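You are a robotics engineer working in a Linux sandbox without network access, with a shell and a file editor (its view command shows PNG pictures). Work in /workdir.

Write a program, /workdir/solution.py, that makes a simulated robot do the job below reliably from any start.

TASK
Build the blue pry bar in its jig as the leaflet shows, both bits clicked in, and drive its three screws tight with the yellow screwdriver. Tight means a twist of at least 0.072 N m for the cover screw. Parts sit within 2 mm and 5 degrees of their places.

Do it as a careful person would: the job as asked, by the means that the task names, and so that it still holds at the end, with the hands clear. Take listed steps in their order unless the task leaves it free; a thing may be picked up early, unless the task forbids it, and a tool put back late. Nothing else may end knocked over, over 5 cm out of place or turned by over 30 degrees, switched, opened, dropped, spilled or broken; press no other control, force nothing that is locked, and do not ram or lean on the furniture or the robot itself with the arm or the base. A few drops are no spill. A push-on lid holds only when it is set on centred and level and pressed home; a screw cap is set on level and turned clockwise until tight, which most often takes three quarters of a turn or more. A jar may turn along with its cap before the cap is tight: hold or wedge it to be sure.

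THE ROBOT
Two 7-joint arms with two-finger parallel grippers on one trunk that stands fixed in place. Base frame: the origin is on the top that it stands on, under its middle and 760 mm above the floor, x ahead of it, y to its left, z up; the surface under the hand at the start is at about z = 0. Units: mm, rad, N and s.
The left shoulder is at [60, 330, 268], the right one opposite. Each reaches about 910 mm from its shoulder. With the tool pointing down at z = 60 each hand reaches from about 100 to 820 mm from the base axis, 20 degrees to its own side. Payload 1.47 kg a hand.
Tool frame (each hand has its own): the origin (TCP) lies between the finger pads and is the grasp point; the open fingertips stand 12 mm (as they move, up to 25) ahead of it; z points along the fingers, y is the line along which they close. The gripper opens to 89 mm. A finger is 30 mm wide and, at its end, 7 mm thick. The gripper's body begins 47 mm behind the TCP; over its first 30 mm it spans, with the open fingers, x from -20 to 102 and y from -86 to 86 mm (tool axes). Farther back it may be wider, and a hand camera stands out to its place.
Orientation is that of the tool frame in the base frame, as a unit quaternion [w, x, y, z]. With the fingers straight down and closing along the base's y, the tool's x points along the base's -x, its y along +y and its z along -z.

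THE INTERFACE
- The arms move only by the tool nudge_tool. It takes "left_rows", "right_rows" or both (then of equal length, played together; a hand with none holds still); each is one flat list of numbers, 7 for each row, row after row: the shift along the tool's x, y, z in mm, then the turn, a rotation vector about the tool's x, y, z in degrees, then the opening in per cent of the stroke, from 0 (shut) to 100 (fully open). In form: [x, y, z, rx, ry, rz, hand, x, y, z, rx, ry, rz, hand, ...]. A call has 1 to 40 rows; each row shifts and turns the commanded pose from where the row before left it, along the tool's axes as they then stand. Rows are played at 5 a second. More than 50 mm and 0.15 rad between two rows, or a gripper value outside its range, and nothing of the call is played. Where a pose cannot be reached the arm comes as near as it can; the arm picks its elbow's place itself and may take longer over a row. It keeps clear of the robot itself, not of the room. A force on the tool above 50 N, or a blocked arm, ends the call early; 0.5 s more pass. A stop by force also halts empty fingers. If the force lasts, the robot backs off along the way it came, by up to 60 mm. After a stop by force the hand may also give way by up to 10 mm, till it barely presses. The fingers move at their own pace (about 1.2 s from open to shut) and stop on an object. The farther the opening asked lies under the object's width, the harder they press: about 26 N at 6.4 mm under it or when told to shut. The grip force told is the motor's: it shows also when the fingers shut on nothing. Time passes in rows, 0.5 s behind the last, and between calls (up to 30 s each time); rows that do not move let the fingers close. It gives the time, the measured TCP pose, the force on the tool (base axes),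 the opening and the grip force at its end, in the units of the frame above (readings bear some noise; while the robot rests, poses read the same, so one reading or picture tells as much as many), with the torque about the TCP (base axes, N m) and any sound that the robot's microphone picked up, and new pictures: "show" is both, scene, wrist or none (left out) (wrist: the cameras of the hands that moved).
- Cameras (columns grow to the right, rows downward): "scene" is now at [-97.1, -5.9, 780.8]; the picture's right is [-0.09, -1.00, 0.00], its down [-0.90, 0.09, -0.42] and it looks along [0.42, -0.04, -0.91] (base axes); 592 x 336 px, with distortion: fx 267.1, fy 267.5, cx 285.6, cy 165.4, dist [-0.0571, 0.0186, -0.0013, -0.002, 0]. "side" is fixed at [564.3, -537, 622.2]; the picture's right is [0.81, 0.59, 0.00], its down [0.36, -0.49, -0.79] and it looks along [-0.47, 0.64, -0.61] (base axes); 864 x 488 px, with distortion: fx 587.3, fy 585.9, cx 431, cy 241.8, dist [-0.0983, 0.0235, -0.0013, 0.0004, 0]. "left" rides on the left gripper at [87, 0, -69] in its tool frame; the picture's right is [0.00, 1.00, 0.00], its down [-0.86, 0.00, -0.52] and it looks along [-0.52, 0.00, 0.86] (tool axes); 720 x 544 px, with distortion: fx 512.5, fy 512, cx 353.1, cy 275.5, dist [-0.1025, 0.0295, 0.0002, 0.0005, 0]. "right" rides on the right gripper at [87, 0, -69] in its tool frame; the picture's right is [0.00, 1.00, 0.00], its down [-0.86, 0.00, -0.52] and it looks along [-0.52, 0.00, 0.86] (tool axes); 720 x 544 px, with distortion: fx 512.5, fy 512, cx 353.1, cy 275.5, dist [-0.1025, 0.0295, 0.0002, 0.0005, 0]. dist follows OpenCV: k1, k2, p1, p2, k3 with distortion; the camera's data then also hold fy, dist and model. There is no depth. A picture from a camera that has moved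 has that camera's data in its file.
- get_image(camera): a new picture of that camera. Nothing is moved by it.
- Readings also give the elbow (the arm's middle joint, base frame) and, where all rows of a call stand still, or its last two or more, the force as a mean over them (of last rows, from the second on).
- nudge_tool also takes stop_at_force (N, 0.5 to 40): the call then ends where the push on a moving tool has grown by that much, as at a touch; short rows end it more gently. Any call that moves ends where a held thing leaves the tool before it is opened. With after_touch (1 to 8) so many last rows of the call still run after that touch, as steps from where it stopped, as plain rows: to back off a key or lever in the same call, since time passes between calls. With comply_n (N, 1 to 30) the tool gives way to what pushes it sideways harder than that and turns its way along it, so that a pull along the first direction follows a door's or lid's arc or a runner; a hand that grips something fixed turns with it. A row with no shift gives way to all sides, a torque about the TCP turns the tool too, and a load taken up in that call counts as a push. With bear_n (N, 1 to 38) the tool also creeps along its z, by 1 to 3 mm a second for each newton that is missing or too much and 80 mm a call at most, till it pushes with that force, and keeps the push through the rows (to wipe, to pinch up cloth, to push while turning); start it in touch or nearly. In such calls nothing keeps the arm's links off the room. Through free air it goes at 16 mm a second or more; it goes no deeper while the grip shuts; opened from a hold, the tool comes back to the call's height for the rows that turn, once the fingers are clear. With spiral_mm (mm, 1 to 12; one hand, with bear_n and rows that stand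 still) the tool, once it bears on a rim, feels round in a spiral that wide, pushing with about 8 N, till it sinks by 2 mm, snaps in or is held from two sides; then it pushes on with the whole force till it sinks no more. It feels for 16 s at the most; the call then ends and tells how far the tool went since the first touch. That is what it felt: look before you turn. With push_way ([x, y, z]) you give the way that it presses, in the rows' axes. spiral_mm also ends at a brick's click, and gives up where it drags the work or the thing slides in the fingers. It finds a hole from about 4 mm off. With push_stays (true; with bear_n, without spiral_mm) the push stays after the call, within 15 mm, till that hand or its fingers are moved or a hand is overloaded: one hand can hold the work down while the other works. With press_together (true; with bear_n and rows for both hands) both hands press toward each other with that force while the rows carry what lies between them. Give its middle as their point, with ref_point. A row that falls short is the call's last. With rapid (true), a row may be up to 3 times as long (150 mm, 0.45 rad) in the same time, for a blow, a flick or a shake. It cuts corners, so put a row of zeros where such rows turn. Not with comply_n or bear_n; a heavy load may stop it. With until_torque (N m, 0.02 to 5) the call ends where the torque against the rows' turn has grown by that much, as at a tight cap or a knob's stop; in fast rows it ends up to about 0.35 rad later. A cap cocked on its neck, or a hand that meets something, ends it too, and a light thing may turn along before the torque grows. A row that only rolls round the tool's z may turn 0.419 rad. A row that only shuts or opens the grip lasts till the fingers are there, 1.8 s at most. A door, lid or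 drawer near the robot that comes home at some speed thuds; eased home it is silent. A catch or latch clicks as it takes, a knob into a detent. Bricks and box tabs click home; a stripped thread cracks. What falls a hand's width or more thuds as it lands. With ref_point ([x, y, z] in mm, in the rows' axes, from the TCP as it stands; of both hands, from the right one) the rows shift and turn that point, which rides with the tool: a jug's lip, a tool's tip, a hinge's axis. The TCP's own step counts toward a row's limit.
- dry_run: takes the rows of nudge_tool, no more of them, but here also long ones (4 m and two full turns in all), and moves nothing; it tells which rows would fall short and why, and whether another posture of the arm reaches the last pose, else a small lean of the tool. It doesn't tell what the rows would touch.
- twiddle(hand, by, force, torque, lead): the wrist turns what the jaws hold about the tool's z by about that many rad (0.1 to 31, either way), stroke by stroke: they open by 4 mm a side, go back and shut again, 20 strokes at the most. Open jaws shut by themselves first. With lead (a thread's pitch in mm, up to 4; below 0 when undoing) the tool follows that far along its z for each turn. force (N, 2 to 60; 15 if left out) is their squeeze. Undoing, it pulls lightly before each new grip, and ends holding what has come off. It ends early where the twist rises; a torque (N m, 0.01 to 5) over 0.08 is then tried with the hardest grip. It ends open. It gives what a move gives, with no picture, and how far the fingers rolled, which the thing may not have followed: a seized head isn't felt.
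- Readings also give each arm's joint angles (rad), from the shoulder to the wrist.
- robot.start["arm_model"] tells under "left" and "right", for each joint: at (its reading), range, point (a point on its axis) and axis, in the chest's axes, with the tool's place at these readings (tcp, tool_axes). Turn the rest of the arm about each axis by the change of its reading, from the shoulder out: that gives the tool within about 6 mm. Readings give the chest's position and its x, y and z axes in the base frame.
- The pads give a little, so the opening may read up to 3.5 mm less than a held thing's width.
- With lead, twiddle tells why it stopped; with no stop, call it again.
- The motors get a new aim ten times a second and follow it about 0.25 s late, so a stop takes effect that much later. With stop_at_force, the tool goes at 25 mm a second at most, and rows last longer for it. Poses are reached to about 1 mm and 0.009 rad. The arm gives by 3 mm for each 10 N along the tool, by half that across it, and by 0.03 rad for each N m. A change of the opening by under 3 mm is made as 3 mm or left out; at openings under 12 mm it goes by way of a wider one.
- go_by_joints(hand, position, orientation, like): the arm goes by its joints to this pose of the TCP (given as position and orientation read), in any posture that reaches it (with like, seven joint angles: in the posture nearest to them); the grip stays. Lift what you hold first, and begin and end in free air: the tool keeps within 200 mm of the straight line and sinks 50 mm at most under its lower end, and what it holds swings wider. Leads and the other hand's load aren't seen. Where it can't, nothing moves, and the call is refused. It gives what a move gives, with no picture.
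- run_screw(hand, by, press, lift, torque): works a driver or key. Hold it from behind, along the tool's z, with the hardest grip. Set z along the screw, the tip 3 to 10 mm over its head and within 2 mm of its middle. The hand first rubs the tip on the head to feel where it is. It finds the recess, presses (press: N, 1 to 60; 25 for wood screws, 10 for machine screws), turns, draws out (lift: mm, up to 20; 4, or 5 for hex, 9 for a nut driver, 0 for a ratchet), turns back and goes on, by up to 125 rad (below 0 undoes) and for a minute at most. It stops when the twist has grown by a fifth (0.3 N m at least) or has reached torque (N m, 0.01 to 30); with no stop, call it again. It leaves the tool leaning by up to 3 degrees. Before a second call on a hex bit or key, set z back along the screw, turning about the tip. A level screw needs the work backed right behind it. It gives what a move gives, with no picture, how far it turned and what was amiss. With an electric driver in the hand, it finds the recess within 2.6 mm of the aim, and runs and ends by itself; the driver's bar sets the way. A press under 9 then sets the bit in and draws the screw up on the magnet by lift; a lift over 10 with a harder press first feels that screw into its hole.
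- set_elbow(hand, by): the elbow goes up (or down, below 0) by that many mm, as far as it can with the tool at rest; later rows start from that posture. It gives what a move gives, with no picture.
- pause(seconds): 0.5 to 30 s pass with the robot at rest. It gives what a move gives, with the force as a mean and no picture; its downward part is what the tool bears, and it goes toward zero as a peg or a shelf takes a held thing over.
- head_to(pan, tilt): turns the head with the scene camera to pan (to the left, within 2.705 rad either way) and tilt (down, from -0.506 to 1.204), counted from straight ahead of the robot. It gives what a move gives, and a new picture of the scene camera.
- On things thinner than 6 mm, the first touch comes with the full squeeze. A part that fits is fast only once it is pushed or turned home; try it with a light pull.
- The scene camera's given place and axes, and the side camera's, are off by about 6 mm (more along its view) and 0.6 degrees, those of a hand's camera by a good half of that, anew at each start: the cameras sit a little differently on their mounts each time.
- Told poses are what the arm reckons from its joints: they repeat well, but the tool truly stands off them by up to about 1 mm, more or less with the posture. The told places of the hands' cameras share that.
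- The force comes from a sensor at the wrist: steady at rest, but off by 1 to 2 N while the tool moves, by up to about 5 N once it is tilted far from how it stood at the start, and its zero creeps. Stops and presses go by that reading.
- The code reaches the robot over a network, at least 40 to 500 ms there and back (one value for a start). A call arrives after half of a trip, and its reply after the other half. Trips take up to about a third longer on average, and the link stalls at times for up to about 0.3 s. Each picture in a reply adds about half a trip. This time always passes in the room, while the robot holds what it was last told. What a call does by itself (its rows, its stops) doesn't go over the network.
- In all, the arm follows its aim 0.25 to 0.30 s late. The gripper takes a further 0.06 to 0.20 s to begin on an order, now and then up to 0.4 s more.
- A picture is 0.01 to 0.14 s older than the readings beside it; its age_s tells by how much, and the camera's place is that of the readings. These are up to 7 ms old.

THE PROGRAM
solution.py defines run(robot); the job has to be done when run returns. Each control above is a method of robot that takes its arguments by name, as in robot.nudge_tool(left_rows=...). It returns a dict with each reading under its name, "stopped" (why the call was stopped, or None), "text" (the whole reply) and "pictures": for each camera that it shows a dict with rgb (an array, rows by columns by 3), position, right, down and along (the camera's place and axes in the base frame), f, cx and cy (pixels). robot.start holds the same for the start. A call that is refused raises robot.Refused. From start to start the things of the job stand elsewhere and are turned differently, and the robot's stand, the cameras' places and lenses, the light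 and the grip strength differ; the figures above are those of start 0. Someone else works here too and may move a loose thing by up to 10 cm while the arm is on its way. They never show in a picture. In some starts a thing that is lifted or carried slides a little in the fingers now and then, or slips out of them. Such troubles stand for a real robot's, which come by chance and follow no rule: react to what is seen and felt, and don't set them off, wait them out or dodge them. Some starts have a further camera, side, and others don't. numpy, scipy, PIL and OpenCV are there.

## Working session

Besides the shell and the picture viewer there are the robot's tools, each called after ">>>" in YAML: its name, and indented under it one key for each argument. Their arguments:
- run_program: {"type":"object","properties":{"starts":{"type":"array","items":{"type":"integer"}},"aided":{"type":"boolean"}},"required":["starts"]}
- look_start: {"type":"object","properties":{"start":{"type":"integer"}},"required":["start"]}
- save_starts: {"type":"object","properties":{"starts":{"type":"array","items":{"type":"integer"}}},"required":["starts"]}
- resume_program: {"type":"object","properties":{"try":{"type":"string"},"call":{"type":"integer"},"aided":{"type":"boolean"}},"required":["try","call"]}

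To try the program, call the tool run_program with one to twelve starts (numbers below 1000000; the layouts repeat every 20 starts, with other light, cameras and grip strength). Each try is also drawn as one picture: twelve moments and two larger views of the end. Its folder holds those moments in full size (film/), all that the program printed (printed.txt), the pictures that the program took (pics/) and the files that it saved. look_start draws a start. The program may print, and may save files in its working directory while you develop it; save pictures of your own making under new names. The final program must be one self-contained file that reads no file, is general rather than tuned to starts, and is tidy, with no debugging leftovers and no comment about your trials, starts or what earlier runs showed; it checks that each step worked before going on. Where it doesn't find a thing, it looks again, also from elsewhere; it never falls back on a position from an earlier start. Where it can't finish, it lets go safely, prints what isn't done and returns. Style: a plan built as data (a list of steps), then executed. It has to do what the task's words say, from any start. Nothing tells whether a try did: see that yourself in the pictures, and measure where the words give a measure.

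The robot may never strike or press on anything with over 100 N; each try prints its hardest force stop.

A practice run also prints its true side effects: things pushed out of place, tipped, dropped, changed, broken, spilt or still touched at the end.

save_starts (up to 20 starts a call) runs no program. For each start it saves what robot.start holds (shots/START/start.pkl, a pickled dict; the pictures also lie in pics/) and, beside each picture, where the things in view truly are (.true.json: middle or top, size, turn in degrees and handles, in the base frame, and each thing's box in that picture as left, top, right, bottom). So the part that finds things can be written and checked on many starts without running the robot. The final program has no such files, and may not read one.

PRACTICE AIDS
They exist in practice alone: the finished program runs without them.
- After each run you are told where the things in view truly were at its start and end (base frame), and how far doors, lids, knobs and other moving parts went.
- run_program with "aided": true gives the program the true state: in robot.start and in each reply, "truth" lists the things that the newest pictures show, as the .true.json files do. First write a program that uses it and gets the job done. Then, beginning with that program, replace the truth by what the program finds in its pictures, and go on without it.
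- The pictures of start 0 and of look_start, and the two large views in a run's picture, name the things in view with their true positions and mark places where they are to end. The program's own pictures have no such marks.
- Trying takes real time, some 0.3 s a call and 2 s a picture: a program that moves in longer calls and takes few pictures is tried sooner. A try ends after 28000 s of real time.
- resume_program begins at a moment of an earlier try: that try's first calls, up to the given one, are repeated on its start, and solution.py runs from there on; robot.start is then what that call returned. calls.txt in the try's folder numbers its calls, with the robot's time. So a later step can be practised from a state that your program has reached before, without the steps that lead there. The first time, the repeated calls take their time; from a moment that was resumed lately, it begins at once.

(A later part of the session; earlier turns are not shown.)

```bash
cd /workdir; cat dev/m_shapes.py dev/m_vision.py
```

```text
# ---------------------------------------------------------------- what the things look like

class Shape:
    """A thing as a camera sees it: points on its edges, convex solids that hide edges, and spots of known colour.

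    An edge row holds a point, a tangent, the normals of its two faces, and whether it shows as a line when both
    faces are in view. Otherwise it shows only as an outline.
    """

    def __init__(self):
        self.edges = np.zeros((0, 13))
        self.solids = []
        self.corners = np.zeros((0, 3))
        self.spots = []

    def line(self, a, b, n1=UP, n2=UP, mark=True, step=2.):
        a, b = np.array(a, float), np.array(b, float)
        n = max(1, int(norm(b - a) / step))
        points = a + np.outer((np.arange(n) + .5) / n, b - a)
        rest = np.tile([*unit(b - a), *unit(n1), *unit(n2), mark], (n, 1))
        self.edges = np.vstack([self.edges, np.c_[points, rest]])

    def outline(self, ring, z, mark=False, step=2.):
        """The rim of a level face that lies on the left of the ring."""
        for a, b in zip(ring, [*ring[1:], ring[0]]):
            out = np.array([b[1] - a[1], a[0] - b[0], 0.])
            self.line((*a, z), (*b, z), UP, unit(out) - .03 * UP, mark, step)

    def circle(self, x, y, z, r, n=16):
        for a in np.arange(n) * 2 * np.pi / n:
            c, s = np.cos(a), np.sin(a)
            self.edges = np.vstack([self.edges, [x + r * c, y + r * s, z, -s, c, 0, *UP, *UP, 1]])

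    def solid(self, points):
        points = np.array(points, float)
        self.solids.append(np.unique(ConvexHull(points).equations.round(5), axis=0))
        self.corners = np.vstack([self.corners, points])

    def prism(self, ring, low, high):
        self.solid([(*p, z) for p in ring for z in (low, high)])

    def lathe(self, profile, place=np.eye(4), sides=24, marks=(), facets=False, step=2., section=1.):
        """A body turned about the z of place; profile is a list of (z, radius), marks the z of visible rings."""
        a = np.arange(sides) * 2 * np.pi / sides
        u, v = section * np.cos(a), section * np.sin(a)
        rings = np.array([carry(place, np.c_[r * u, r * v, np.full(sides, z)]) for z, r in profile])
        faces = unit(np.cross(np.roll(rings[:-1], -1, 1) - rings[:-1], rings[1:] - rings[:-1]))
        cap = np.tile(place[:3, 2], (1, sides, 1))
        faces = np.concatenate([-cap, faces, cap])
        for i, (z, _) in enumerate(profile):
            for j in range(sides):
                self.line(rings[i, j], rings[i, (j + 1) % sides], faces[i, j], faces[i + 1, j], z in marks, step)
                if i:
                    self.line(rings[i - 1, j], rings[i, j], faces[i, j - 1], faces[i, j], facets, step)
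        for i in range(len(profile) - 1):
            self.solid(rings[i:i + 2].reshape(-1, 3))

    def add(self, other, T):
        """Takes in the edges and solids of another shape that stands at T."""
        turned = (other.edges[:, 3:12].reshape(-1, 3) @ T[:3, :3].T).reshape(-1, 9)
        self.edges = np.vstack([self.edges, np.c_[carry(T, other.edges[:, :3]), turned, other.edges[:, 12]]])
        self.solids += [planes @ inv(T) for planes in other.solids]
        self.corners = np.vstack([self.corners, carry(T, other.corners)])

    def paint(self, colour, xs, ys, z):
        """Spots that have this colour; 'not blue' and the like for spots that do not."""
        self.spots.append((colour, np.array([(x, y, z) for x in xs for y in ys], float)))


def box(x0, x1, y0, y1):
    return [(x0, y0), (x1, y0), (x1, y1), (x0, y1)]


ALONG_X = pose(R=rot('y', 90) @ rot('z', 90))

# The three plates share one frame: x runs to the pry tip, z = 0 is the underside.
SCREW_HOLES = (-65.5, -11.5, 70.5)
PINS = (-54.5, 60.)
POCKETS = (10., 40.)
DRIVER_LENGTH = 204.
NOTCH = [(-44.6, -11), (-44.2, -9.2), (-46, -7.7), (-44.6, -5.8), (-39.2, -4.1), (-36, -4.4), (-25.3, -11)]
NOSE = [(73.6, -11), (79.5, -6.1), (79.5, 6.1), (73.6, 11)]


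def blue_plate(cover):
    s, top = Shape(), 3 if cover else 4
    s.outline([(-79.5, -11), *NOTCH, *NOSE, (-79.5, 11)], top)
    for x in SCREW_HOLES:
        s.circle(x, 0, top, 2.9 if cover else 2.35)
    s.paint('blue', np.arange(-74, 71, 12), [7.5], top)
    s.paint('blue', [-74, -62, -50, *np.arange(-20, 71, 12)], [-7.5], top)
    s.paint('not blue', [-40, -36], [-8.5], top)
    s.paint('not blue', np.arange(-70, 71, 20), [-16, 16], top)
    s.paint('not blue', [-84, 84], [-6, 0, 6], top)
    s.paint('not blue' if cover else 'blue', np.arange(0, 51, 10), [0], top)
    if cover:
        for part in (box(-79.5, -4.6, -4, 11), box(-25, 73.6, -11, -4.8), box(-5, 73.6, 4.8, 11), box(54.6, 79.5, -6, 6)):
            s.prism(part, 0, top)
        s.outline(box(-4.6, 54.6, -4.8, 4.8)[::-1], top, mark=True)
        for x in PINS:
            s.circle(x, 0, top, 2., 12)
    else:
        s.prism(box(-79.5, 73.6, -4, 11), 0, top)
        s.prism(box(-25, 73.6, -11, 0), 0, top)
        for x in PINS:
            s.lathe([(top, 1.5), (12.5, 1.5), (15.3, .8)], pose((x, 0, 0)), sides=12)
    return s


def core():
    s = Shape()
    ring = [(-79.4, -11), *NOTCH, (87.1, -11), (87.1, 11), (-79.4, 11)]
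    s.outline(ring, 6)
    s.edges = s.edges[s.edges[:, 0] < 87]
    s.line((87.1, -11, 6), (87.1, 11, 6))
    s.line((106.5, -10.7, 1), (106.5, 10.7, 1))
    for y in (-1, 1):
        s.line((87.1, 11 * y, 6), (106.5, 10.7 * y, 1), UP, (0, y, 0), False)
    s.prism(box(-79.4, 87.1, -4, 11), 0, 6)
    s.prism(box(-25, 87.1, -11, 0), 0, 6)
    s.solid([(x, y, z) for x, h in ((87.1, 6), (106.5, 1)) for y in (-10.7, 10.7) for z in (0, h)])
    for x in SCREW_HOLES:
        s.circle(x, 0, 6, 2.9)
    for x in PINS:
        s.circle(x, 0, 6, 2., 12)
    for x, colour in zip(POCKETS, ('red', 'green')):
        s.outline(box(x - 14, x + 14, -4.3, 4.3)[::-1], 6)
        for y in (-7.6, 7.6):
            s.circle(x, y, 6, 1.9, 12)
        s.paint(colour, [x], [-7.6, 7.6], 6)
    s.paint('grey', [-74, -48, -30, -20, 25, 65, 80], [-2, 7], 6)
    return s


def clip():
    """Its origin is under its pin hole."""
    s = Shape()
    back = [(-17.9, 1.2), (4.7, 1.2), (9., 5.8), (26.5, 5.8), (32.3, 1.3), (35., 2.8)]
    for (x0, z0), (x1, z1) in zip(back, back[1:]):
        top = (z0 - z1, 0, x1 - x0)
        s.solid([(x, y, z - d) for x, z in ((x0, z0), (x1, z1)) for y in (-5.9, 5.9) for d in (0, 1.2)])
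        s.line((x0, -5.9, z0), (x0, 5.9, z0), top, top, step=1.5)
        for y in (-5.9, 5.9):
            s.line((x0, y, z0), (x1, y, z1), top, (0, y, 0), step=1.5)
    s.line((35, -5.9, 2.8), (35, 5.9, 2.8), step=1.5)
    s.circle(-11, 0, 1.2, 2.95)
    s.circle(0, 0, 1.2, 2., 12)
    s.paint('gold', [-16, -5.5, 3], [-4, 4], 1.2)
    s.paint('gold', [12, 18, 24], [-3.5, 0, 3.5], 5.8)
    s.paint('not gold', [-12, 0, 12, 24], [-9, 9], 1.2)
    return s


def bit(colour):
    """Its origin is the middle of its axis; x runs to its tip."""
    s = Shape()
    s.lathe([(-12.4, 3.2), (-11.8, 3.67), (-5.7, 3.67), (-.4, 3.67)], ALONG_X, 6, (-12.4, -5.7, -.4), True, 1.)
    if colour == 'red':
        s.solid([(x, y, z * h) for x, h in ((0, 2.4), (12.5, .4)) for y in (-2.2, 2.2) for z in (-1, 1)])
        s.line((12.5, -2.9, .4), (12.5, 2.9, .4), step=1.)
        for y in (-2.95, 2.95):
            s.line((0, y, 0), (12.5, y, .4), step=1.)
    else:
        s.lathe([(0, 2.95), (7.8, 2.95), (12.5, .4)], ALONG_X, step=1.)
    s.paint(colour, [-4.4, -3, -1.7], [-2, 0, 2], 2.8)
    s.paint('not ' + colour, [-9, 3], [-2, 0, 2], 2.8)
    s.paint('grey', [-10, -8, 2, 4, 6, 8, 10], [0], 2.4)
    return s


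def screw(whole):
    """Its origin is the end of its shank; z runs to its head."""
    s = Shape()
    s.lathe([(11, 4.45), (14.2, 4.45), (15.3, 4.15), (16, 3.65)], marks=(16,), step=1.)
    s.circle(0, 0, 16, 2.7, 24)
    if whole:
        s.lathe([(0, 2.), (.7, 2.4), (11, 2.4)], step=.6)
        s.spots = [('grey', np.outer((2, 5, 8, 12, 14.5), UP))]
    return s


def jig():
    """Its origin is on the bench under its middle; x runs the way its arrow points."""
    s = Shape()
    s.outline(box(-109.7, 109.7, -32.8, 32.8), 16, step=3.)
    s.outline(box(-92.7, 65.8, -7.85, 7.85), 22.2, mark=True)
    s.outline([(84.2, -8.05), (102.2, 0), (84.2, 8.05)], 16, mark=True, step=1.5)
    s.prism(box(-110, 110, -33, 33), 0, 16)
    s.prism(box(-92.7, 65.8, -7.85, 7.85), 16, 22)
    for x, y, top, r in [(x, y, 29.3, 1.4) for x, y in (*box(-75.9, 40.1, -14.5, 14.5), (-96.4, 0))] + [(69.5, 0, 25.6, 1.8)]:
        s.lathe([(16, 3), (top - 3.5, 3), (top, r)], pose((x, y, 0)), sides=12, marks=(top,), step=3.)
    s.paint('yellow', [88, 92], [-2.5, 0, 2.5], 16)
    s.paint('not yellow', [88, 96], [-12, 12], 16)
    s.paint('grey', np.arange(-100, 101, 25), [-28, 26], 16)
    return s


def board():
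    """Its origin is on the bench under its middle; x runs along the row of small parts, toward the screws' tubes."""
    s = Shape()
    s.outline(box(-115, 115, -85, 85), 8, step=4.)
    s.prism(box(-115, 115, -85, 85), 0, 8)
    rests = [(x, y, 4, 15, 19) for x in (-66, 54) for y in (-21, 21, 63)]
    for x, y, dx, dy, top in rests + [(-75, -63, 29, 4, 16), (-22, -63, 8.5, 3, 16), (11.5, -63, 8.5, 3, 16)]:
        s.outline(box(x - dx, x + dx, y - dy, y + dy), 16, step=3.)
        s.prism(box(x - dx, x + dx, y - dy, y + dy), 8, 16)
        for side in (-1, 1) if top > 16 else ():
            s.prism(box(x - dx, x + dx, y + 12 * side, y + dy * side), 16, top)
    for x in (44, 72, 100):
        s.lathe([(8, 4), (22, 4)], pose((x, -63, 0)), sides=12, marks=(22,), step=3.)
    s.paint('wood', np.arange(-108, 109, 36), [-78, -44, 0, 80], 8)
    s.paint('not wood', np.arange(-108, 109, 36), [-94, 94], 8)
    s.paint('not wood', [-124, 124], np.arange(-75, 76, 30), 8)
    return s


def screwdriver():
    """Its origin is the middle of its butt; x runs to its tip. The handle is a rounded square."""
    s = Shape()
    s.lathe([(104, 2.8), (200, 2.8), (DRIVER_LENGTH, .5)], ALONG_X, sides=16)
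    a = np.arange(24) * np.pi / 12
    section = 1 - .037 * np.cos(a) + .022 * np.sin(a) + .035 * np.cos(2 * a) - .044 * np.cos(4 * a) + .023 * np.sin(4 * a)
    handle = [(0, 3.7), (1.2, 9.4), (3.8, 13.3), (8.6, 16.3), (17.4, 16.3), (41, 16.1), (54, 16), (66.2, 14.7),
              (78.5, 12.2), (85.2, 12.4), (94.2, 13.3), (99.2, 12.3), (102, 10), (102.9, 3.1)]
    s.lathe(handle, ALONG_X, marks=(17.4, 78.5), step=3., section=section)
    s.paint('yellow', [7, 13, 85, 92, 99], [-7, 0, 7], 10)
    s.paint('not yellow', [25, 40, 55, 70, 112], [-7, 7], 10)
    return s


def driver_tip():
    """The outline of the screwdriver's end for the hand that holds it; its origin is the point, its axes the tool's."""
    s = Shape()
    for side in (-1, 1):
        s.line((0, 2.9 * side, -24), (0, 2.9 * side, -5), (1, 0, 0), (1, 0, 0), step=1.5)
        s.line((-1, 2.5 * side, 0), (-.5, .9 * side, 0), (1, 0, 0), (1, 0, 0), step=.2)
    return s


def finger_reach(gap):
    """How far the fingertips stand ahead of the TCP at this opening."""
    return float(np.interp(gap, [0, 20, 32, 45, 67, 89], [25, 25.2, 24.8, 23.6, 19.3, 12]))


def fingers(gap):
    """Both fingers in the tool frame, with the edges that show as their outline in the hand's own camera."""
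    s = Shape()
    tip = finger_reach(gap)
    for side in (-1, 1):
        s.prism(box(-15.5, 15.5, side * gap / 2, side * (gap / 2 + 8)), -60, tip + .5)
        s.prism(box(-15.5, 15.5, side * gap / 2, side * (gap / 2 + 10)), -60, tip - 17)
        for ends in ([(-9, 0, -1.7), (9, 0, -1.7)], [(-14.35, 0, -7), (-14.43, 0, -32)], [(13, 3, .45), (13, 6, .45)],
                     [(15, 7.52, -5), (15, 7.52, -15)], [(15, 8.46, -22), (15, 8.57, -36)]):
            s.line(*[(x, side * (gap / 2 + y), tip + z) for x, y, z in ends], (1, 0, 0), (1, 0, 0), step=.8)
    return s


SHAPES = {'jig': jig(), 'board': board(), 'screwdriver': screwdriver(), 'tip': driver_tip(),
          'back plate': blue_plate(False), 'core': core(),
          'cover plate': blue_plate(True), 'clip': clip(), 'red bit': bit('red'), 'green bit': bit('green'),
          'screw': screw(True), 'head': screw(False)}


# ---------------------------------------------------------------- fitting shapes to pictures

def moved(T, x):
    """T shifted by x[:3] and turned by x[3:], both along its own axes."""
    return T @ pose(x[:3], turn(x[3:6]))


def pick(image, uv):
    """The image's values at these pixel places."""
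    grid = uv.reshape(-1, uv.shape[-2], 2).astype(np.float32)
    rows = [cv2.remap(image, g[..., 0], g[..., 1], cv2.INTER_LINEAR) for g in np.array_split(grid, 1 + len(grid) // 30000)]
    return np.concatenate(rows).reshape(uv.shape[:-1] + image.shape[2:])


class View:
    """One picture of a hand's camera, with the poses of the camera and of the tool."""

    def __init__(self, picture, tool, gap, mount, tint):
        self.rgb, self.tool, self.gap, self.tint = picture['rgb'], tool, gap, tint
        self.camera = tool @ mount
        self.focus = np.array([picture['f'], picture.get('fy', picture['f'])], float)
        self.centre = np.array([picture['cx'], picture['cy']], float)
        self.dist = np.array(picture.get('dist', np.zeros(5)), float)
        self.size = np.array(self.rgb.shape[1::-1])
        self.smooth = cv2.GaussianBlur(self.rgb.astype(np.float32), (0, 0), .7)
        self.blinds = [(fingers(gap), tool)]
        self.cache = {}

    def project(self, points, camera=None):
        q = carry(inv(self.camera if camera is None else camera), points)
        x, y = (np.clip(q[..., i] / np.maximum(q[..., 2], 1e-3), -1.5, 1.5) for i in (0, 1))
        k1, k2, p1, p2, k3 = self.dist
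        r = x * x + y * y
        g = 1 + r * (k1 + r * (k2 + r * k3))
        bent = np.stack([x * g + 2 * p1 * x * y + p2 * (r + 2 * x * x), y * g + p1 * (r + 2 * y * y) + 2 * p2 * x * y], -1)
        return bent * self.focus + self.centre

    def sees(self, points, others=(), slack=.35):
        """Which points lie in the picture with neither a finger nor one of the other (shape, pose) before them."""
        uv = self.project(points)
        seen = ((uv > 4) & (uv < self.size - 5)).all(-1)
        for shape, T in [*self.blinds, *others]:
            start, eye = carry(inv(T), points), carry(inv(T), self.camera[:3, 3])
            for planes in shape.solids:
                height = start @ planes[:, :3].T + planes[:, 3]
                rate = eye @ planes[:, :3].T + planes[:, 3] - height
                cross = -(height + slack) / np.where(abs(rate) < 1e-9, 1e-9, rate)
                enter = np.where(rate <= -1e-9, cross, 0).max(1).clip(0)
                leave = np.where(rate > -1e-9, cross, 1).min(1)
                seen &= leave <= enter
        return seen

    def edges(self, shape, T, others=()):
        """The points and tangents, in the shape's frame, of the edges that show when it stands at T."""
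        e = shape.edges
        sight = unit(carry(inv(T), self.camera[:3, 3]) - e[:, :3])
        a, b = (sight * e[:, 6:9]).sum(1) > 0, (sight * e[:, 9:12]).sum(1) > 0
        e = e[((a != b) | (a & b & (e[:, 12] > 0))) & (abs((sight * e[:, 3:6]).sum(1)) < .97)]
        if len(e):
            e = e[self.sees(carry(T, e[:, :3]), [(shape, T), *others])]
        return e[:, :3], e[:, 3:6]

    def normals(self, T, points, tangents):
        uv = self.project(carry(T, points))
        along = unit(self.project(carry(T, points + .1 * tangents)) - uv)
        return uv, np.c_[-along[:, 1], along[:, 0]]

    def seek(self, uv, normals, reach):
        """How far along each normal the picture's nearest strong edge lies, and how strong it is."""
        s = steps(reach + 1, .5)
        line = uv[:, None] + normals[:, None] * s[None, :, None]
        across = np.c_[normals[:, 1], -normals[:, 0]][:, None]
        profile = sum(pick(self.smooth, line + k * across) for k in (-1, 0, 1)) / 3
        slope = norm(profile[:, 2:] - profile[:, :-2]) / np.sqrt(profile[:, 1:-1].mean(2) + 20) * 11
        peak = (slope[:, 1:-1] >= slope[:, :-2]) & (slope[:, 1:-1] > slope[:, 2:])
        worth = peak * np.sqrt(slope[:, 1:-1]) * np.exp(-.6 * (s[2:-2] / reach) ** 2)
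        i, n = worth.argmax(1) + 1, np.arange(len(uv))
        a, b, c = slope[n, i - 1], slope[n, i], slope[n, i + 1]
        return s[i + 1] + (.25 * (a - c) / np.minimum(a - 2 * b + c, -1e-6)).clip(-.5, .5), b * peak.any(1)

    def edge_maps(self, spread):
        """For eight ways that an edge may face, how clearly there is one within so many pixels (0 to 1)."""
        if spread not in self.cache:
            self.cache[spread] = edge_maps(self.smooth, spread)
        return self.cache[spread]

    def colour_map(self, colour):
        if colour not in self.cache:
            self.cache.update(colours(self.smooth, self.tint))
        return self.cache[colour]

    def open_pixels(self):
        """Where no finger is in the way."""
        if 'open' not in self.cache:
            mask = np.pad(np.ones(self.size[::-1] - 8, np.uint8), 4)
            for shape, T in self.blinds:
                for side in (-1, 1):
                    corners = shape.corners[shape.corners[:, 1] * side > 0]
                    corners = np.c_[corners[:, :2], corners[:, 2].clip(-45)]
                    cv2.fillConvexPoly(mask, cv2.convexHull(self.project(carry(T, corners)).astype(np.int32)), 0)
            self.cache['open'] = mask
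        return self.cache['open']

    def search(self, shape, T, offsets, spread, others=()):
        """Of the poses that these offsets make of T, the one whose edges match best, and its score."""
        points, tangents = self.edges(shape, T, others)
        if len(points) < 8:
            return T, 0.
        keep = np.unique(np.linspace(0, len(points) - 1, 160).astype(int))
        points, tangents = points[keep], tangents[keep]
        way = facing(self.normals(T, points, tangents)[1])
        offsets = np.array(offsets, float)
        shifted = np.einsum('kij,nj->kni', turn(offsets[:, 3:]), points) + offsets[:, None, :3]
        uv = np.rint(self.project(carry(T, shifted))).astype(int).clip(0, self.size - 1)
        score = self.edge_maps(spread)[way, uv[..., 1], uv[..., 0]].mean(1)
        return moved(T, offsets[score.argmax()]), float(score.max())


def facing(normals):
    return np.rint(np.arctan2(normals[:, 1], normals[:, 0]) / np.pi * 8).astype(int) % 8


def edge_maps(image, spread):
    gx, gy = (cv2.Sobel(image, cv2.CV_32F, *d, scale=1 / 8) for d in ((1, 0), (0, 1)))
    gain = 121 / (image.mean(2) + 20)
    xx, xy, yy = ((a * b).sum(2) * gain for a, b in ((gx, gx), (gx, gy), (gy, gy)))
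    strength = np.sqrt(xx + yy) + 1e-6
    crest = (strength / cv2.dilate(strength, np.ones((3, 3), np.uint8))) ** 2
    level = strength ** 2 / (strength ** 2 + 9 ** 2) * crest
    maps = []
    for a in np.arange(8) * np.pi / 8:
        agree = ((xx - yy) * np.cos(2 * a) + 2 * xy * np.sin(2 * a)) / strength ** 2
        m = (level * agree.clip(0) ** 2).astype(np.float32)
        if spread:
            disc = cv2.getStructuringElement(cv2.MORPH_ELLIPSE, (2 * spread + 1,) * 2)
            m = cv2.GaussianBlur(cv2.dilate(m, disc), (0, 0), .5 * spread)
        maps.append(m)
    return np.array(maps)


def offsets(*ranges):
    """All combinations of (reach, step) along x, y, z and about x, y, z; None stands for no change."""
    axes = [steps(*r) if r else [0.] for r in ranges]
    return np.stack(np.meshgrid(*axes, indexing='ij'), -1).reshape(-1, 6)


def solve(residuals, x, sigma, width, rounds=4):
    """Robust Gauss-Newton with a prior of zero mean and these standard deviations on x."""
    for _ in range(rounds):
        r = residuals(x)
        J = np.array([(residuals(x + 1e-3 * d) - r) / 1e-3 for d in np.eye(len(x))]).T
        w = 1 / (1 + (r / width) ** 2) ** 2 / (3 * width) ** 2
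        H = J.T @ (J * w[:, None]) + np.diag(sigma ** -2.)
        x = x - np.linalg.solve(H, J.T @ (w * r) + x / sigma ** 2)
    return x


def matches(view, shape, T, reach, others=()):
    """Edge points of the shape at T with the places and normals of the picture's edges next to them."""
    points, tangents = view.edges(shape, T, others)
    if not len(points):
        return points, np.zeros((0, 2)), np.zeros((0, 2)), np.zeros(0)
    uv, normals = view.normals(T, points, tangents)
    away, strength = view.seek(uv, normals, reach)
    found = strength > 7
    return points[found], (uv + normals * away[:, None])[found], normals[found], np.where(found, away, np.inf)


def refine(views, shape, T, sigma, others=(), reaches=(4, 3, 2, 2), start=None):
    """The pose near T that fits the pictures best, and the share of its edges that the last one shows there."""
    x = np.zeros(6)
    if start is not None:
        D = inv(T) @ start
        x = np.r_[D[:3, 3], turn_of(D[:3, :3])]
    for reach in reaches:
        found = [(view, *matches(view, shape, moved(T, x), reach, others)[:3]) for view in views]
        if len(found[-1][1]) < 8:
            return T, 0.

        def residuals(x):
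            at = moved(T, x)
            return np.concatenate([((view.project(carry(at, points)) - uv) * normals).sum(1)
                                   for view, points, uv, normals in found])
        x = solve(residuals, x, np.array(sigma, float), max(.7, reach / 2.5))
    away = matches(views[-1], shape, moved(T, x), 2, others)[3]
    return moved(T, x), float((abs(away) < 1).sum() / (len(away) + 5))


def calibrate(views):
    """The camera's true pose on its hand, from the outline of the open fingers, and how well that was seen."""
    view = copy.copy(views[0])
    view.smooth, view.cache, view.blinds = np.max([v.smooth for v in views], 0), {}, []
    outline = fingers(view.gap)
    outline.solids = []
    T = view.search(outline, view.tool, offsets(*[(12, 1.2)] * 3, None, None, None), 4)[0]
    T, share = refine([view], outline, T, (5, 5, 5, .2, .2, .2), reaches=(6, 4, 3, 2, 2))
    return inv(T) @ view.camera, share
```

```bash
cd /workdir; cat dev/m_find.py; cat dev/t_fallen.py dev/x_drop.py dev/logwrap.py dev/resume.sh dev/short.sh
```

```text
# ---------------------------------------------------------------- finding things

def ramp(v, low, high):
    return ((v - low) / (high - low)).clip(0, 1)


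def hues(rgb, tint):
    """Red over green, yellow over blue, and how much yellower than halfway from wood to brass the pixels are."""
    r, g, b = np.moveaxis(np.log(rgb + 4), -1, 0)
    rosy, warm = r - g - tint[0], (r + g) / 2 - b - tint[1]
    return rosy, warm, .36 * np.tanh(warm / .92) - rosy


def tint_of(views):
    """The camera's colour cast, from pictures of the dark bench with the wooden board on it."""
    rgb = np.vstack([v.smooth[:340:3, ::3].reshape(-1, 3) for v in views])
    tint = np.median(hues(rgb, (.1, .2))[:2], 1)
    rosy, warm, brassy = hues(rgb, tint)
    wood = (warm > .4) & (abs(brassy + .05) < .13) & (rgb.max(1) > 100)
    if wood.sum() > 300:
        tint[0] -= np.median(brassy[wood]) + .05
    return tint


def colours(rgb, tint):
    """For each colour's name, how well these pixels show it (0 to 1)."""
    rosy, warm, brassy = hues(rgb, tint)
    lit = ramp(rgb.max(-1), 30, 55)
    return {'blue': lit * ramp(-warm, .15, .35) * ramp(-rosy, .08, .22),
            'red': lit * ramp(rosy - .5 * warm, .1, .25) * ramp(rosy, .1, .25),
            'green': lit * ramp(-rosy, .06, .16) * ramp(warm, -.2, -.05),
            'yellow': lit * ramp(warm, .35, .6) * ramp(brassy, .03, .08) * ramp(rosy, -.17, -.07),
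            'gold': lit * ramp(warm, .15, .35) * ramp(brassy, -.035, .015) * ramp(rosy, -.15, -.05),
            'wood': lit * ramp(warm, .25, .45) * ramp(-brassy, -.04, 0) * ramp(brassy, -.25, -.17),
            'grey': ramp(rgb.max(-1), 50, 85) * ramp(-abs(warm), -.45, -.25) * ramp(-abs(rosy), -.25, -.15)}


def agreement(shares, names):
    """One score from the shares of each group of spots that show their colour."""
    weights = np.array([.4 if name.startswith('not') else 1. for name in names])
    return np.exp(np.tensordot(weights / weights.sum(), np.log(.1 + .9 * np.array(shares)), 1))


def colour_score(view, shape, T, others=()):
    shares = []
    for name, spots in shape.spots:
        points = carry(T, spots)
        has = colours(pick(view.smooth, view.project(points)[None])[0], view.tint)[name.split()[-1]]
        shares.append(np.where(view.sees(points, others), 1 - has if name.startswith('not') else has, .5).mean())
    return float(agreement(shares, [name for name, _ in shape.spots]))


def plan_view(view, area, z, grain):
    """The picture as seen from straight above on the level z: places, pixels, and which of them are in view."""
    x0, x1, y0, y1 = area
    places = np.stack(np.broadcast_arrays(np.arange(x0, x1, grain)[:, None], np.arange(y0, y1, grain), z), -1)
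    coarse = places[::4, ::4]
    seen = view.sees(coarse.reshape(-1, 3)).reshape(coarse.shape[:2]).repeat(4, 0).repeat(4, 1)
    return places, pick(view.smooth, view.project(places)), seen[:places.shape[0], :places.shape[1]]


def distinct(ranked, count, gap, twist=25):
    """The first so many of these (score, pose) that are not near a better one."""
    kept = []
    for score, T in ranked:
        if all(norm((T - K)[:2, 3]) > gap or angle(T[:3, 0], K[:3, 0]) > twist for _, K in kept):
            kept.append((score, T))
            if len(kept) == count:
                break
    return kept


def by_colour(view, shape, area, level, count):
    """Level poses at which the shape's colours and outline match the picture best."""
    names, spots = zip(*shape.spots)
    reach = norm(np.vstack(spots)[:, :2]).max()
    grain, anchor = (1. if reach > 40 else .5), spots[0][len(spots[0]) // 2]
    places, rgb, seen = plan_view(view, area, level + anchor[2], grain)
    maps, rim = colours(rgb, view.tint), int(2.2 * reach / grain) + 20
    stride = 3 if names[0] == 'blue' else 2
    seeds = np.argwhere((maps[names[0]] * seen)[::stride, ::stride] > .4) * stride
    maps = {name: np.pad(np.where(seen, maps[name.split()[-1]], .5), rim, constant_values=.5) for name in set(names)}
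    yaws = np.arange(0, 360, np.degrees(2.5 * grain / reach))

    def cells(seeds, points, yaw):
        return tuple((seeds[:, None] + rim + np.rint(((points - anchor) @ rot('z', yaw).T)[:, :2] / grain).astype(int)).T)
    scores = np.zeros((len(yaws), len(seeds)))
    for i, yaw in enumerate(yaws):
        shares = [maps[name][cells(seeds, points, yaw)].mean(0) for name, points in shape.spots]
        scores[i] = agreement([1 - has if name.startswith('not') else has for name, has in zip(names, shares)], names)
    outline = shape.edges[(abs(shape.edges[:, 2] - anchor[2]) < 3) & (abs(shape.edges[:, 5]) < .3)]
    outline = outline[::1 + len(outline) // 80]
    edges = np.pad(np.where(seen, edge_maps(rgb, 2), .3), ((0, 0), (rim, rim), (rim, rim)), constant_values=.3)
    scores *= scores > .45
    for i, yaw in enumerate(yaws):
        likely = scores[i].nonzero()[0]
        ways = facing((outline[:, 3:6] @ rot('z', yaw).T)[:, :2] * (1, -1))
        scores[i, likely] *= .3 + edges[(ways[:, None], *cells(seeds[likely], outline[:, :3], yaw))].mean(0)
    best = zip(*np.unravel_index(np.argsort(-scores, None)[:1500], scores.shape))
    return distinct(((scores[i, j], flat(*places[tuple(seeds[j])], yaws[i]) @ pose(-anchor)) for i, j in best if scores[i, j]), count, 6)


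def settle(view, shape, T, others=(), slack=4., depth=8.):
    """Fits the shape to the picture from a rough pose; gives a score and the pose."""
    centre = shape.corners.mean(0)
    reach = norm(shape.corners - centre).max()
    sight = view.camera[:3, 3] - carry(T, centre)
    pixel = norm(sight) / view.focus[0]
    spread = int(np.clip(round(slack / pixel / 3), 1, 4))
    step = 1.3 * spread * pixel
    swing = np.degrees(step / reach)
    grid = offsets((slack, step), (slack, step), None, None, None, (min(3 * swing, 12), swing))
    stride = step * norm(sight) / reach
    tries = [view.search(shape, pose(unit(sight) * d) @ T, grid, spread, others)
             for d in (steps(depth, stride) if depth > stride / 2 else [0])]
    start = max(tries, key=lambda t: t[1])[0]
    T, share = refine([view], shape, start, (5, 5, 3, 1.5, 1.5, 5), others, (spread + 2, 3, 2, 2))
    return share * colour_score(view, shape, T, others), T


def find_shape(view, shape, area, levels, others=()):
    """Poses that the shape may have in the picture, as (score, pose), the best first."""
    rough = [T for z in levels for _, T in by_colour(view, shape, area, z, 5)]
    return distinct(sorted((settle(view, shape, T, others) for T in rough), key=lambda t: -t[0]), 4, 6)


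def find_heads(view, area, levels):
    """Bright, grey discs of the size of a screw's head, as (score, pose) with the head at each of these levels."""
    eye, z = view.camera[:3, 3], np.median(levels)
    grain = max(.3, .6 * (eye[2] - z) / view.focus[0])
    places, rgb, seen = plan_view(view, area, z, grain)
    light = np.log(rgb[..., 2] + 15)
    grey = colours(rgb, view.tint)['grey'].astype(np.float32)
    inner, outer = (cv2.blur(light, (int(width / grain) | 1,) * 2) for width in (6, 13))
    seeds = np.argwhere(seen & (inner > outer + .02))
    if not len(seeds):
        return []

    def ring(image, radius):
        a = np.arange(16) * np.pi / 8
        return pick(image, seeds[:, None, ::-1] + radius / grain * np.c_[np.cos(a), np.sin(a)]).T
    rim, ground = np.maximum(ring(light, 3.1), ring(light, 3.7)), np.minimum(ring(light, 4.7), ring(light, 5.3))
    step = (rim - ground).mean(0)
    even = ramp(step / (rim.std(0) + .02), 1, 7) * ramp(step / (rim.std(0) + ground.std(0) + .03), .5, 3.5)
    recess = ramp(rim.mean(0) - np.sort(ring(light, 1.9), 0)[:5].mean(0), -.12, .1)
    score = np.zeros_like(light)
    score[tuple(seeds.T)] = np.sqrt(even) * recess * ring(grey, 3.2).mean(0)
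    peaks = np.argwhere((score == cv2.dilate(score, np.ones((11, 11), np.uint8))) & (score > .15))
    peaks = peaks[np.argsort(-score[tuple(peaks.T)])[:14]]
    return [(float(score[i, j]), pose(eye + (places[i, j] - eye) * (level - eye[2]) / (z - eye[2]) - 16 * UP))
            for i, j in peaks for level in levels]


def find_board(views, area):
    """Points around the rim of the wooden board."""
    plans = [plan_view(view, area, 8, 3.) for view in views]
    wood = np.max([colours(rgb, view.tint)['wood'] * seen for view, (_, rgb, seen) in zip(views, plans)], 0) > .5
    rims = cv2.findContours(wood.astype(np.uint8), cv2.RETR_EXTERNAL, cv2.CHAIN_APPROX_NONE)[0]
    if not rims:
        return np.zeros((0, 3))
    j, i = max(rims, key=cv2.contourArea)[:, 0].T
    return plans[0][0][i, j]


def bare_bench(views, area):
    """A function that gives how far a point lies from any broad patch that is brighter than the bench in all pictures."""
    plans = [plan_view(view, area, 8, 2.) for view in views]
    light = np.min([np.where(seen, rgb.max(2), 255) for _, rgb, seen in plans], 0)
    taken = cv2.morphologyEx(np.uint8(light > 1.8 * np.percentile(light, 30)), cv2.MORPH_OPEN, np.ones((5, 5), np.uint8))
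    distance = 2 * cv2.distanceTransform(1 - taken, cv2.DIST_L2, 3)
    return lambda p: distance[tuple(np.clip((p[:2] - area[::2]) // 2, 0, np.array(taken.shape) - 1).astype(int))]


def find_leaflet(views):
    """The x at which the bright leaflet rises behind the work."""
    plans = [plan_view(view, (270, 460, -190, 30), 0, 2.) for view in views]
    light = np.min([np.where(seen, rgb.mean(2), 255) for _, rgb, seen in plans], 0)
    level = np.log(np.percentile(light, 10, axis=1) + 10)
    rise = level[4:] - level[:-4]
    return float(plans[0][0][3 + np.argmax(rise > .65 * rise.max()), 0, 0])


def band_shift(view, colour, T):
    """How far along its axis a bit lies from T, by its coloured band; and how plainly that shows."""
    xs = steps(14, .1)
    points = carry(T, [[(x - 3.05, y, 3.2) for x in xs] for y in steps(1.4, .7)])
    r, g, b = np.log(pick(view.smooth, view.project(points)).mean(0) + 6).T
    hue = r - g if colour == 'red' else g - (r + b) / 2
    plain = np.convolve(hue, np.r_[[-1 / 50] * 25, [1 / 53] * 53, [-1 / 50] * 25], 'valid')
    return float(xs[51 + plain.argmax()]), float(plain.max())


def colour_middle(view, colour, T, reach, ys):
    """Where along the x of T the middle of a patch of this colour lies."""
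    xs = steps(reach, .1)
    points = carry(T, [[(x, y, 0) for x in xs] for y in ys])
    has = colours(pick(view.smooth, view.project(points)), view.tint)[colour].sum(0)
    return float(has @ xs / (has.sum() + 1e-6))
exec(open('/workdir/dev/tools.py').read())
KN={v[0]:k for k,v in TN.items()}
def truths(vs,kind):
    out={}
    for v in vs:
        for t in v.reply.get('truth',[]):
            if t['name']==KN[kind]: out[tuple(np.round(np.array(t['centre'])/3))]=t
    return list(out.values())
def report(found,vs,kind,n=5):
    S=SHAPES[kind]; mid=(S.corners.min(0)+S.corners.max(0))/2; ts=truths(vs,kind); kept=[]
    for s,T in found:
        c=carry(T,mid)
        if all(norm(c-k)>6 for k in kept):
            kept.append(c); t=min(ts,key=lambda t:norm(c-t['centre']))
            print('   %.3f'%s,c.round(),'tilt %.0f'%angle(T[:3,2],UP),'yaw %.0f'%bearing(T[:3,2 if kind=='screw' else 0]),'| d=%.1f'%norm(c-t['centre']),'tilt',t['tilt'],t['yaw'])
            if len(kept)==n: break


def x_drop(job, name, k):
    rng = np.random.default_rng(int(job.robot.start['pictures']['left']['rgb'].sum()) + k)
    part = PARTS[name]
    T, grasp = job.locate(name)
    job.missed += [(part.kind, T)] * 5
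    hand = job.hand
    job.pick_up(name, T, T @ grasp, part.width, 10)
    goal = raised(job.seat(name) @ inv(hand.held), 30)
    poses = []
    for G in job.travel(goal, CARRY)[:2]:
        poses += hand.path(poses[-1] if poses else hand.aim, G, 30)
    n = min(len(poses) - 1, int(rng.integers(2, 6)))
    poses = poses[:n + 3]
    rows = np.array(hand.rows(hand.aim, poses)[hand.name + '_rows']).reshape(-1, 7)
    rows[n:, 6] = 100 * (part.width + 8) / STROKE
    hand.read(job.robot.nudge_tool(**{hand.name + '_rows': [float(v) for v in rows.ravel()]}))
    hand.reset(); hand.load = None; hand.opening = STROKE
    at = poses[n][:3, 3]
    R = pointing_down(heading(hand.aim[:3, :3]))
    hand.look(*job.travel(pose((*at[:2], 170), R) @ pose((50, 0, 0))))
    tn = {v[0]: a for a, v in TN.items()}[part.kind]
    for t in hand.reply['truth']:
        if t['name'] == tn:
            dbg('DROP', name, at, t['centre'], 'yaw', t['yaw'], 'tilt', t['tilt'], t['foot_top_z'], t['size'])
    ts = [t for t in hand.reply['truth'] if t['name'] == tn and norm(np.array(t['centre'][:2]) - at[:2]) < 150]
    if ts:
        t = max(ts, key=lambda t: t['tilt'] - norm(np.array(t['centre'][:2]) - at[:2]) / 100)
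        over = max((pose((*t['centre'][:2], TRAVEL), pointing_down(t['yaw'] + a)) @ pose((10 if part.width > 20 else -30, 0, 0)) for a in (0, 180)), key=hand.room)
        try:
            hand.look(*job.travel(job.beside(over, 40)))
            hand.opening = part.width + 20
            hand.look(at_height(over @ pose((-10 if part.width > 20 else 30, 0, 0)), t['foot_top_z'][1] + 55))
        except Trouble:
            pass


def x_survey(job, name):
    job.use(getattr(job, name)); job.survey()


TN={'pry bar back plate':('back plate',0,0),'pry bar core':('core',13.5,0),'pry bar cover plate':('cover plate',0,0),'pocket clip':('clip',8.4,0),'red banded bit':('red bit',0,3.2),'green banded bit':('green bit',0,3.2),'cover screw':('screw',0,0)}
Job.make_room = lambda *a: None
Job.seat = lambda self, name: self.jig @ BAR @ PARTS[name].seat
PLAN[3:] = [('drop', x_drop, n, k) for k, n in enumerate(['front screw', 'middle screw', 'rear screw', 'green bit', 'red bit', 'clip'])] + \
    [('s', x_survey, 'right')] + [('drop', x_drop, n, k) for k, n in enumerate(['back plate', 'core', 'cover plate'], 7)] + [('s', x_survey, 'right'), ('s', x_survey, 'left')]
TIDYING[:] = []
TRIES = 2
_co = carry_out
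def carry_out(job, *step):
    _co(job, *step)


# ---- dev logging
import pickle as _pk, base64 as _b64, time as _time
RESUME = None
SKIP = ()
class _Log:
    def __init__(s, robot):
        s._r = robot; s.start = robot.start; s.Refused = robot.Refused; s.n = 0; s.f = open('replies.txt', 'w')
    def __getattr__(s, name):
        fn = getattr(s._r, name)
        def call(**kw):
            s.n += 1
            brief = {k: (v if 'rows' not in k else '%d rows, last %s' % (len(v) // 7, np.round(v[-7:], 1).tolist())) for k, v in kw.items()}
            s.f.write('#%d %s %s\n' % (s.n, name, brief))
            try:
                r = fn(**kw)
            except s.Refused as e:
                s.f.write('REFUSED %s\n' % e); s.f.flush(); raise
            s.f.write(r['text'] + '\n'); s.f.flush()
            for l in r['text'].split('\n'):
                if 'heard' in l: dbg('HEARD', l)
            if r.get('pictures'):
                d = dict(r); d['pictures'] = {c: dict(p, rgb=cv2.imencode('.png', p['rgb'])[1]) for c, p in r['pictures'].items()}
                d['mounts'] = {h.name: h.mount for h in _HANDS}; d['tints'] = {h.name: h.tint for h in _HANDS}
                d['state'] = _state(_JOB[0]) if _JOB else None
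                _pk.dump(d, open('v%03d.pkl' % s.n, 'wb'))
            if 'truth' in r: s.truth = r['truth'] or s.truth
            return r
        return call
_HANDS = []; _JOB = []
_DBG = open('dbg.txt', 'w')
def dbg(*items):
    def text(v):
        if isinstance(v, np.ndarray) and v.shape == (4, 4):
            return '[%s|%s]' % (' '.join('%.1f' % x for x in v[:3, 3]), ' '.join('%.1f' % x for x in Rotation.from_matrix(v[:3, :3]).as_euler('xyz', degrees=True)))
        if isinstance(v, np.ndarray): return str(v.round(1).tolist())
        return '%.2f' % v if isinstance(v, float) else str(v)
    print('#%d' % LOG.n, *map(text, items), file=_DBG, flush=True)


def _state(job):
    d = {k: v for k, v in vars(job).items() if k not in ('left', 'right', 'robot', 'hand', 'surveyed', 'tried')}
    return dict(job=d, hand=job.hand and job.hand.name,
                hands={h.name: {k: v for k, v in vars(h).items() if k not in ('robot', 'reply')} for h in (job.left, job.right)})
_init0 = Hand.__init__
def _init(self, *a):
    _init0(self, *a); _HANDS.append(self)
Hand.__init__ = _init
_carry0 = carry_out
_STEP = [0]
def carry_out(job, *step):
    k = _STEP[0]; _STEP[0] += 1
    _JOB[:] = [job]
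    if RESUME:
        st = _pk.loads(_b64.b64decode(RESUME))
        if k < st['step']: return None
        if k == st['step']:
            vars(job).update(st['job']); LOG.n = st['call']
            for h in (job.left, job.right): vars(h).update(st['hands'][h.name])
            job.hand = st['hand'] and getattr(job, st['hand'])
    if k in SKIP: return None
    _pk.dump(dict(_state(job), step=k, call=LOG.n), open('state%02d.pkl' % k, 'wb'))
    dbg('== step', k, step[1:] or step[0].__name__, 'cpu %.0f' % _time.process_time())
    return _carry0(job, *step)
_run0 = run
def run(robot):
    r = _Log(robot); r.truth = robot.start.get('truth')
    globals()['LOG'] = r
    try:
        _run0(r)
    except Exception as e:
        import traceback
        dbg(traceback.format_exc()); print('CRASH', repr(e)[:200])
#!/bin/bash
# usage: resume.sh RUNDIR STEP [skip steps, comma separated] [extra file] -> builds solution.py that resumes there; prints the call number
/workdir/dev/build.sh -l m_job.py $4
python3 - "$1" "$2" "$3" <<'P'
import sys,pickle,base64
f='/workdir/runs/%s/state%02d.pkl'%(sys.argv[1],int(sys.argv[2])); b=open(f,'rb').read()
s=open('/workdir/solution.py').read().replace('RESUME = None','RESUME = %r'%base64.b64encode(b).decode()).replace('SKIP = ()','SKIP = [%s]'%sys.argv[3])
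open('/workdir/solution.py','w').write(s); print('call',pickle.loads(b)['call'])
P
#!/bin/bash
# usage: short.sh RUN [from-pattern]
sed -e 's/stopped in row \([0-9]*\) ([a-z]* hand): the force on the tool changed by as much as was asked; the commanded pose now lies on the row.s line, as far along as the tool got/STOP\1/' -e 's/-0\.0\b/0/g' -e 's/\b0\.0\b/0/g' /workdir/runs/$1/dbg.txt | sed -n "/${2:-.}/,\$p" | cut -c1-${3:-170}
```

View /tmp/a.png

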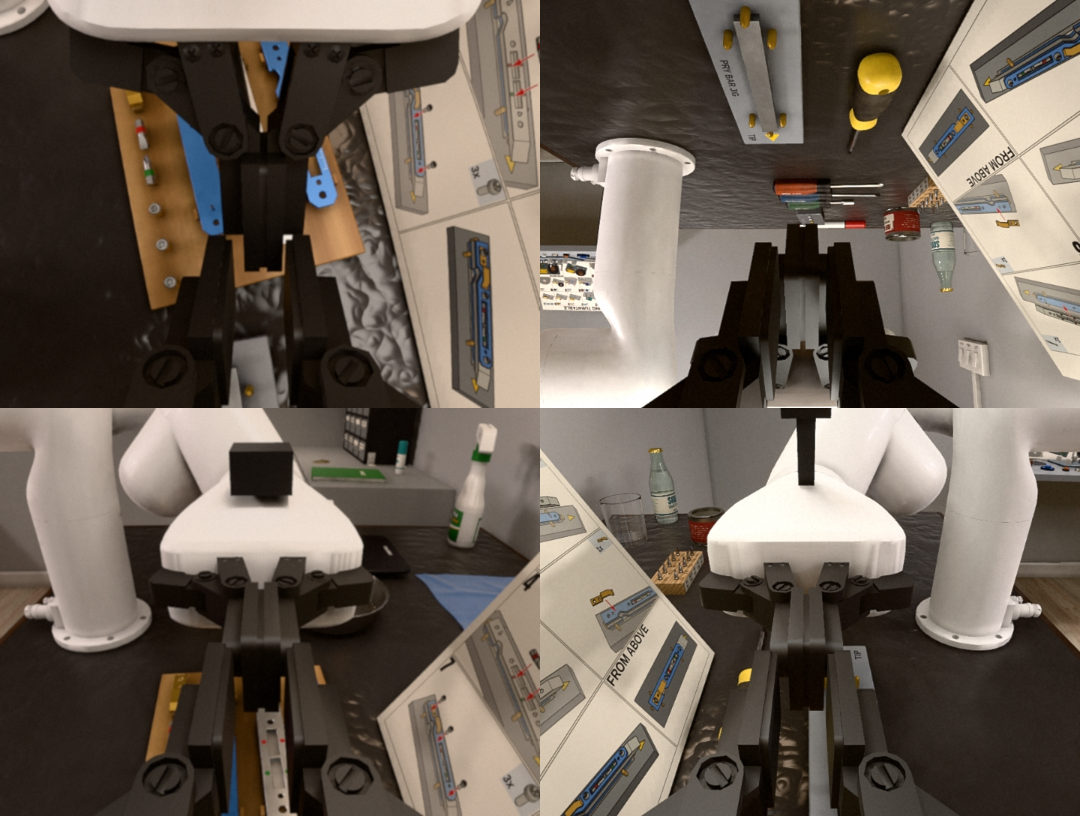

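```bash
cd /workdir/runs; for d in 0[12]*_start*; do [ -f $d/dbg.txt ] || continue; n=$(grep -c '== step' $d/dbg.txt); last=$(grep '== step' $d/dbg.txt | tail -1 | cut -d' ' -f4); first=$(grep '== step' $d/dbg.txt | head -1 | cut -d' ' -f4); echo "$d steps $first..$last $(awk '/== step/{s=$4} /TROUBLE/{ if ($0 ~ /left|slip|turned in/ && $0 ~ /fingers|tool|slip/) printf "[%s:%s] ", s, substr($0,index($0,"TROUBLE")+8,70)}' $d/dbg.txt)"; done | cut -c1-260
```

```text
015_start13 steps .. 
016_start13 steps 0..10 
017_start0 steps 0..9 [3:the right hand stopped short: stopped in row 5 (right hand): the held ] 
017_start13 steps 0..12 [10:the right hand stopped short: stopped in row 5 (right hand): the held ] 
018_start0 steps .. 
019_start4 steps .. 
020_start13 steps 13..14 
021_start13 steps .. 
022_start13 steps .. 
023_start13 steps .. 
024_start13 steps .. 
025_start40 steps 0..9 [9:the clip has left the fingers] 
025_start42 steps 0..1 
025_start44 steps 0..1 
025_start53 steps 0..8 [8:the right hand stopped short: stopped in row 4 (right hand): the held ] 
026_start42 steps .. 
027_start41 steps 0..2 
027_start62 steps 0..1 
027_start64 steps 0..1 
027_start73 steps 0..7 [7:the right hand stopped short: stopped in row 3 (right hand): the held ] 
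028_start61 steps 0..15 [2:the right hand stopped short: stopped in row 2 (right hand): the held ] 
028_start82 steps 0..10 
028_start84 steps 0..13 
028_start93 steps 0..13 [3:the right hand stopped short: stopped in row 4 (right hand): the held ] [12:the right hand stopped short: stopped in row 4 (right hand): the held ] 
029_start101 steps 0..20 
029_start104 steps 0..7 
029_start110 steps 0..7 
029_start113 steps 0..20 
```

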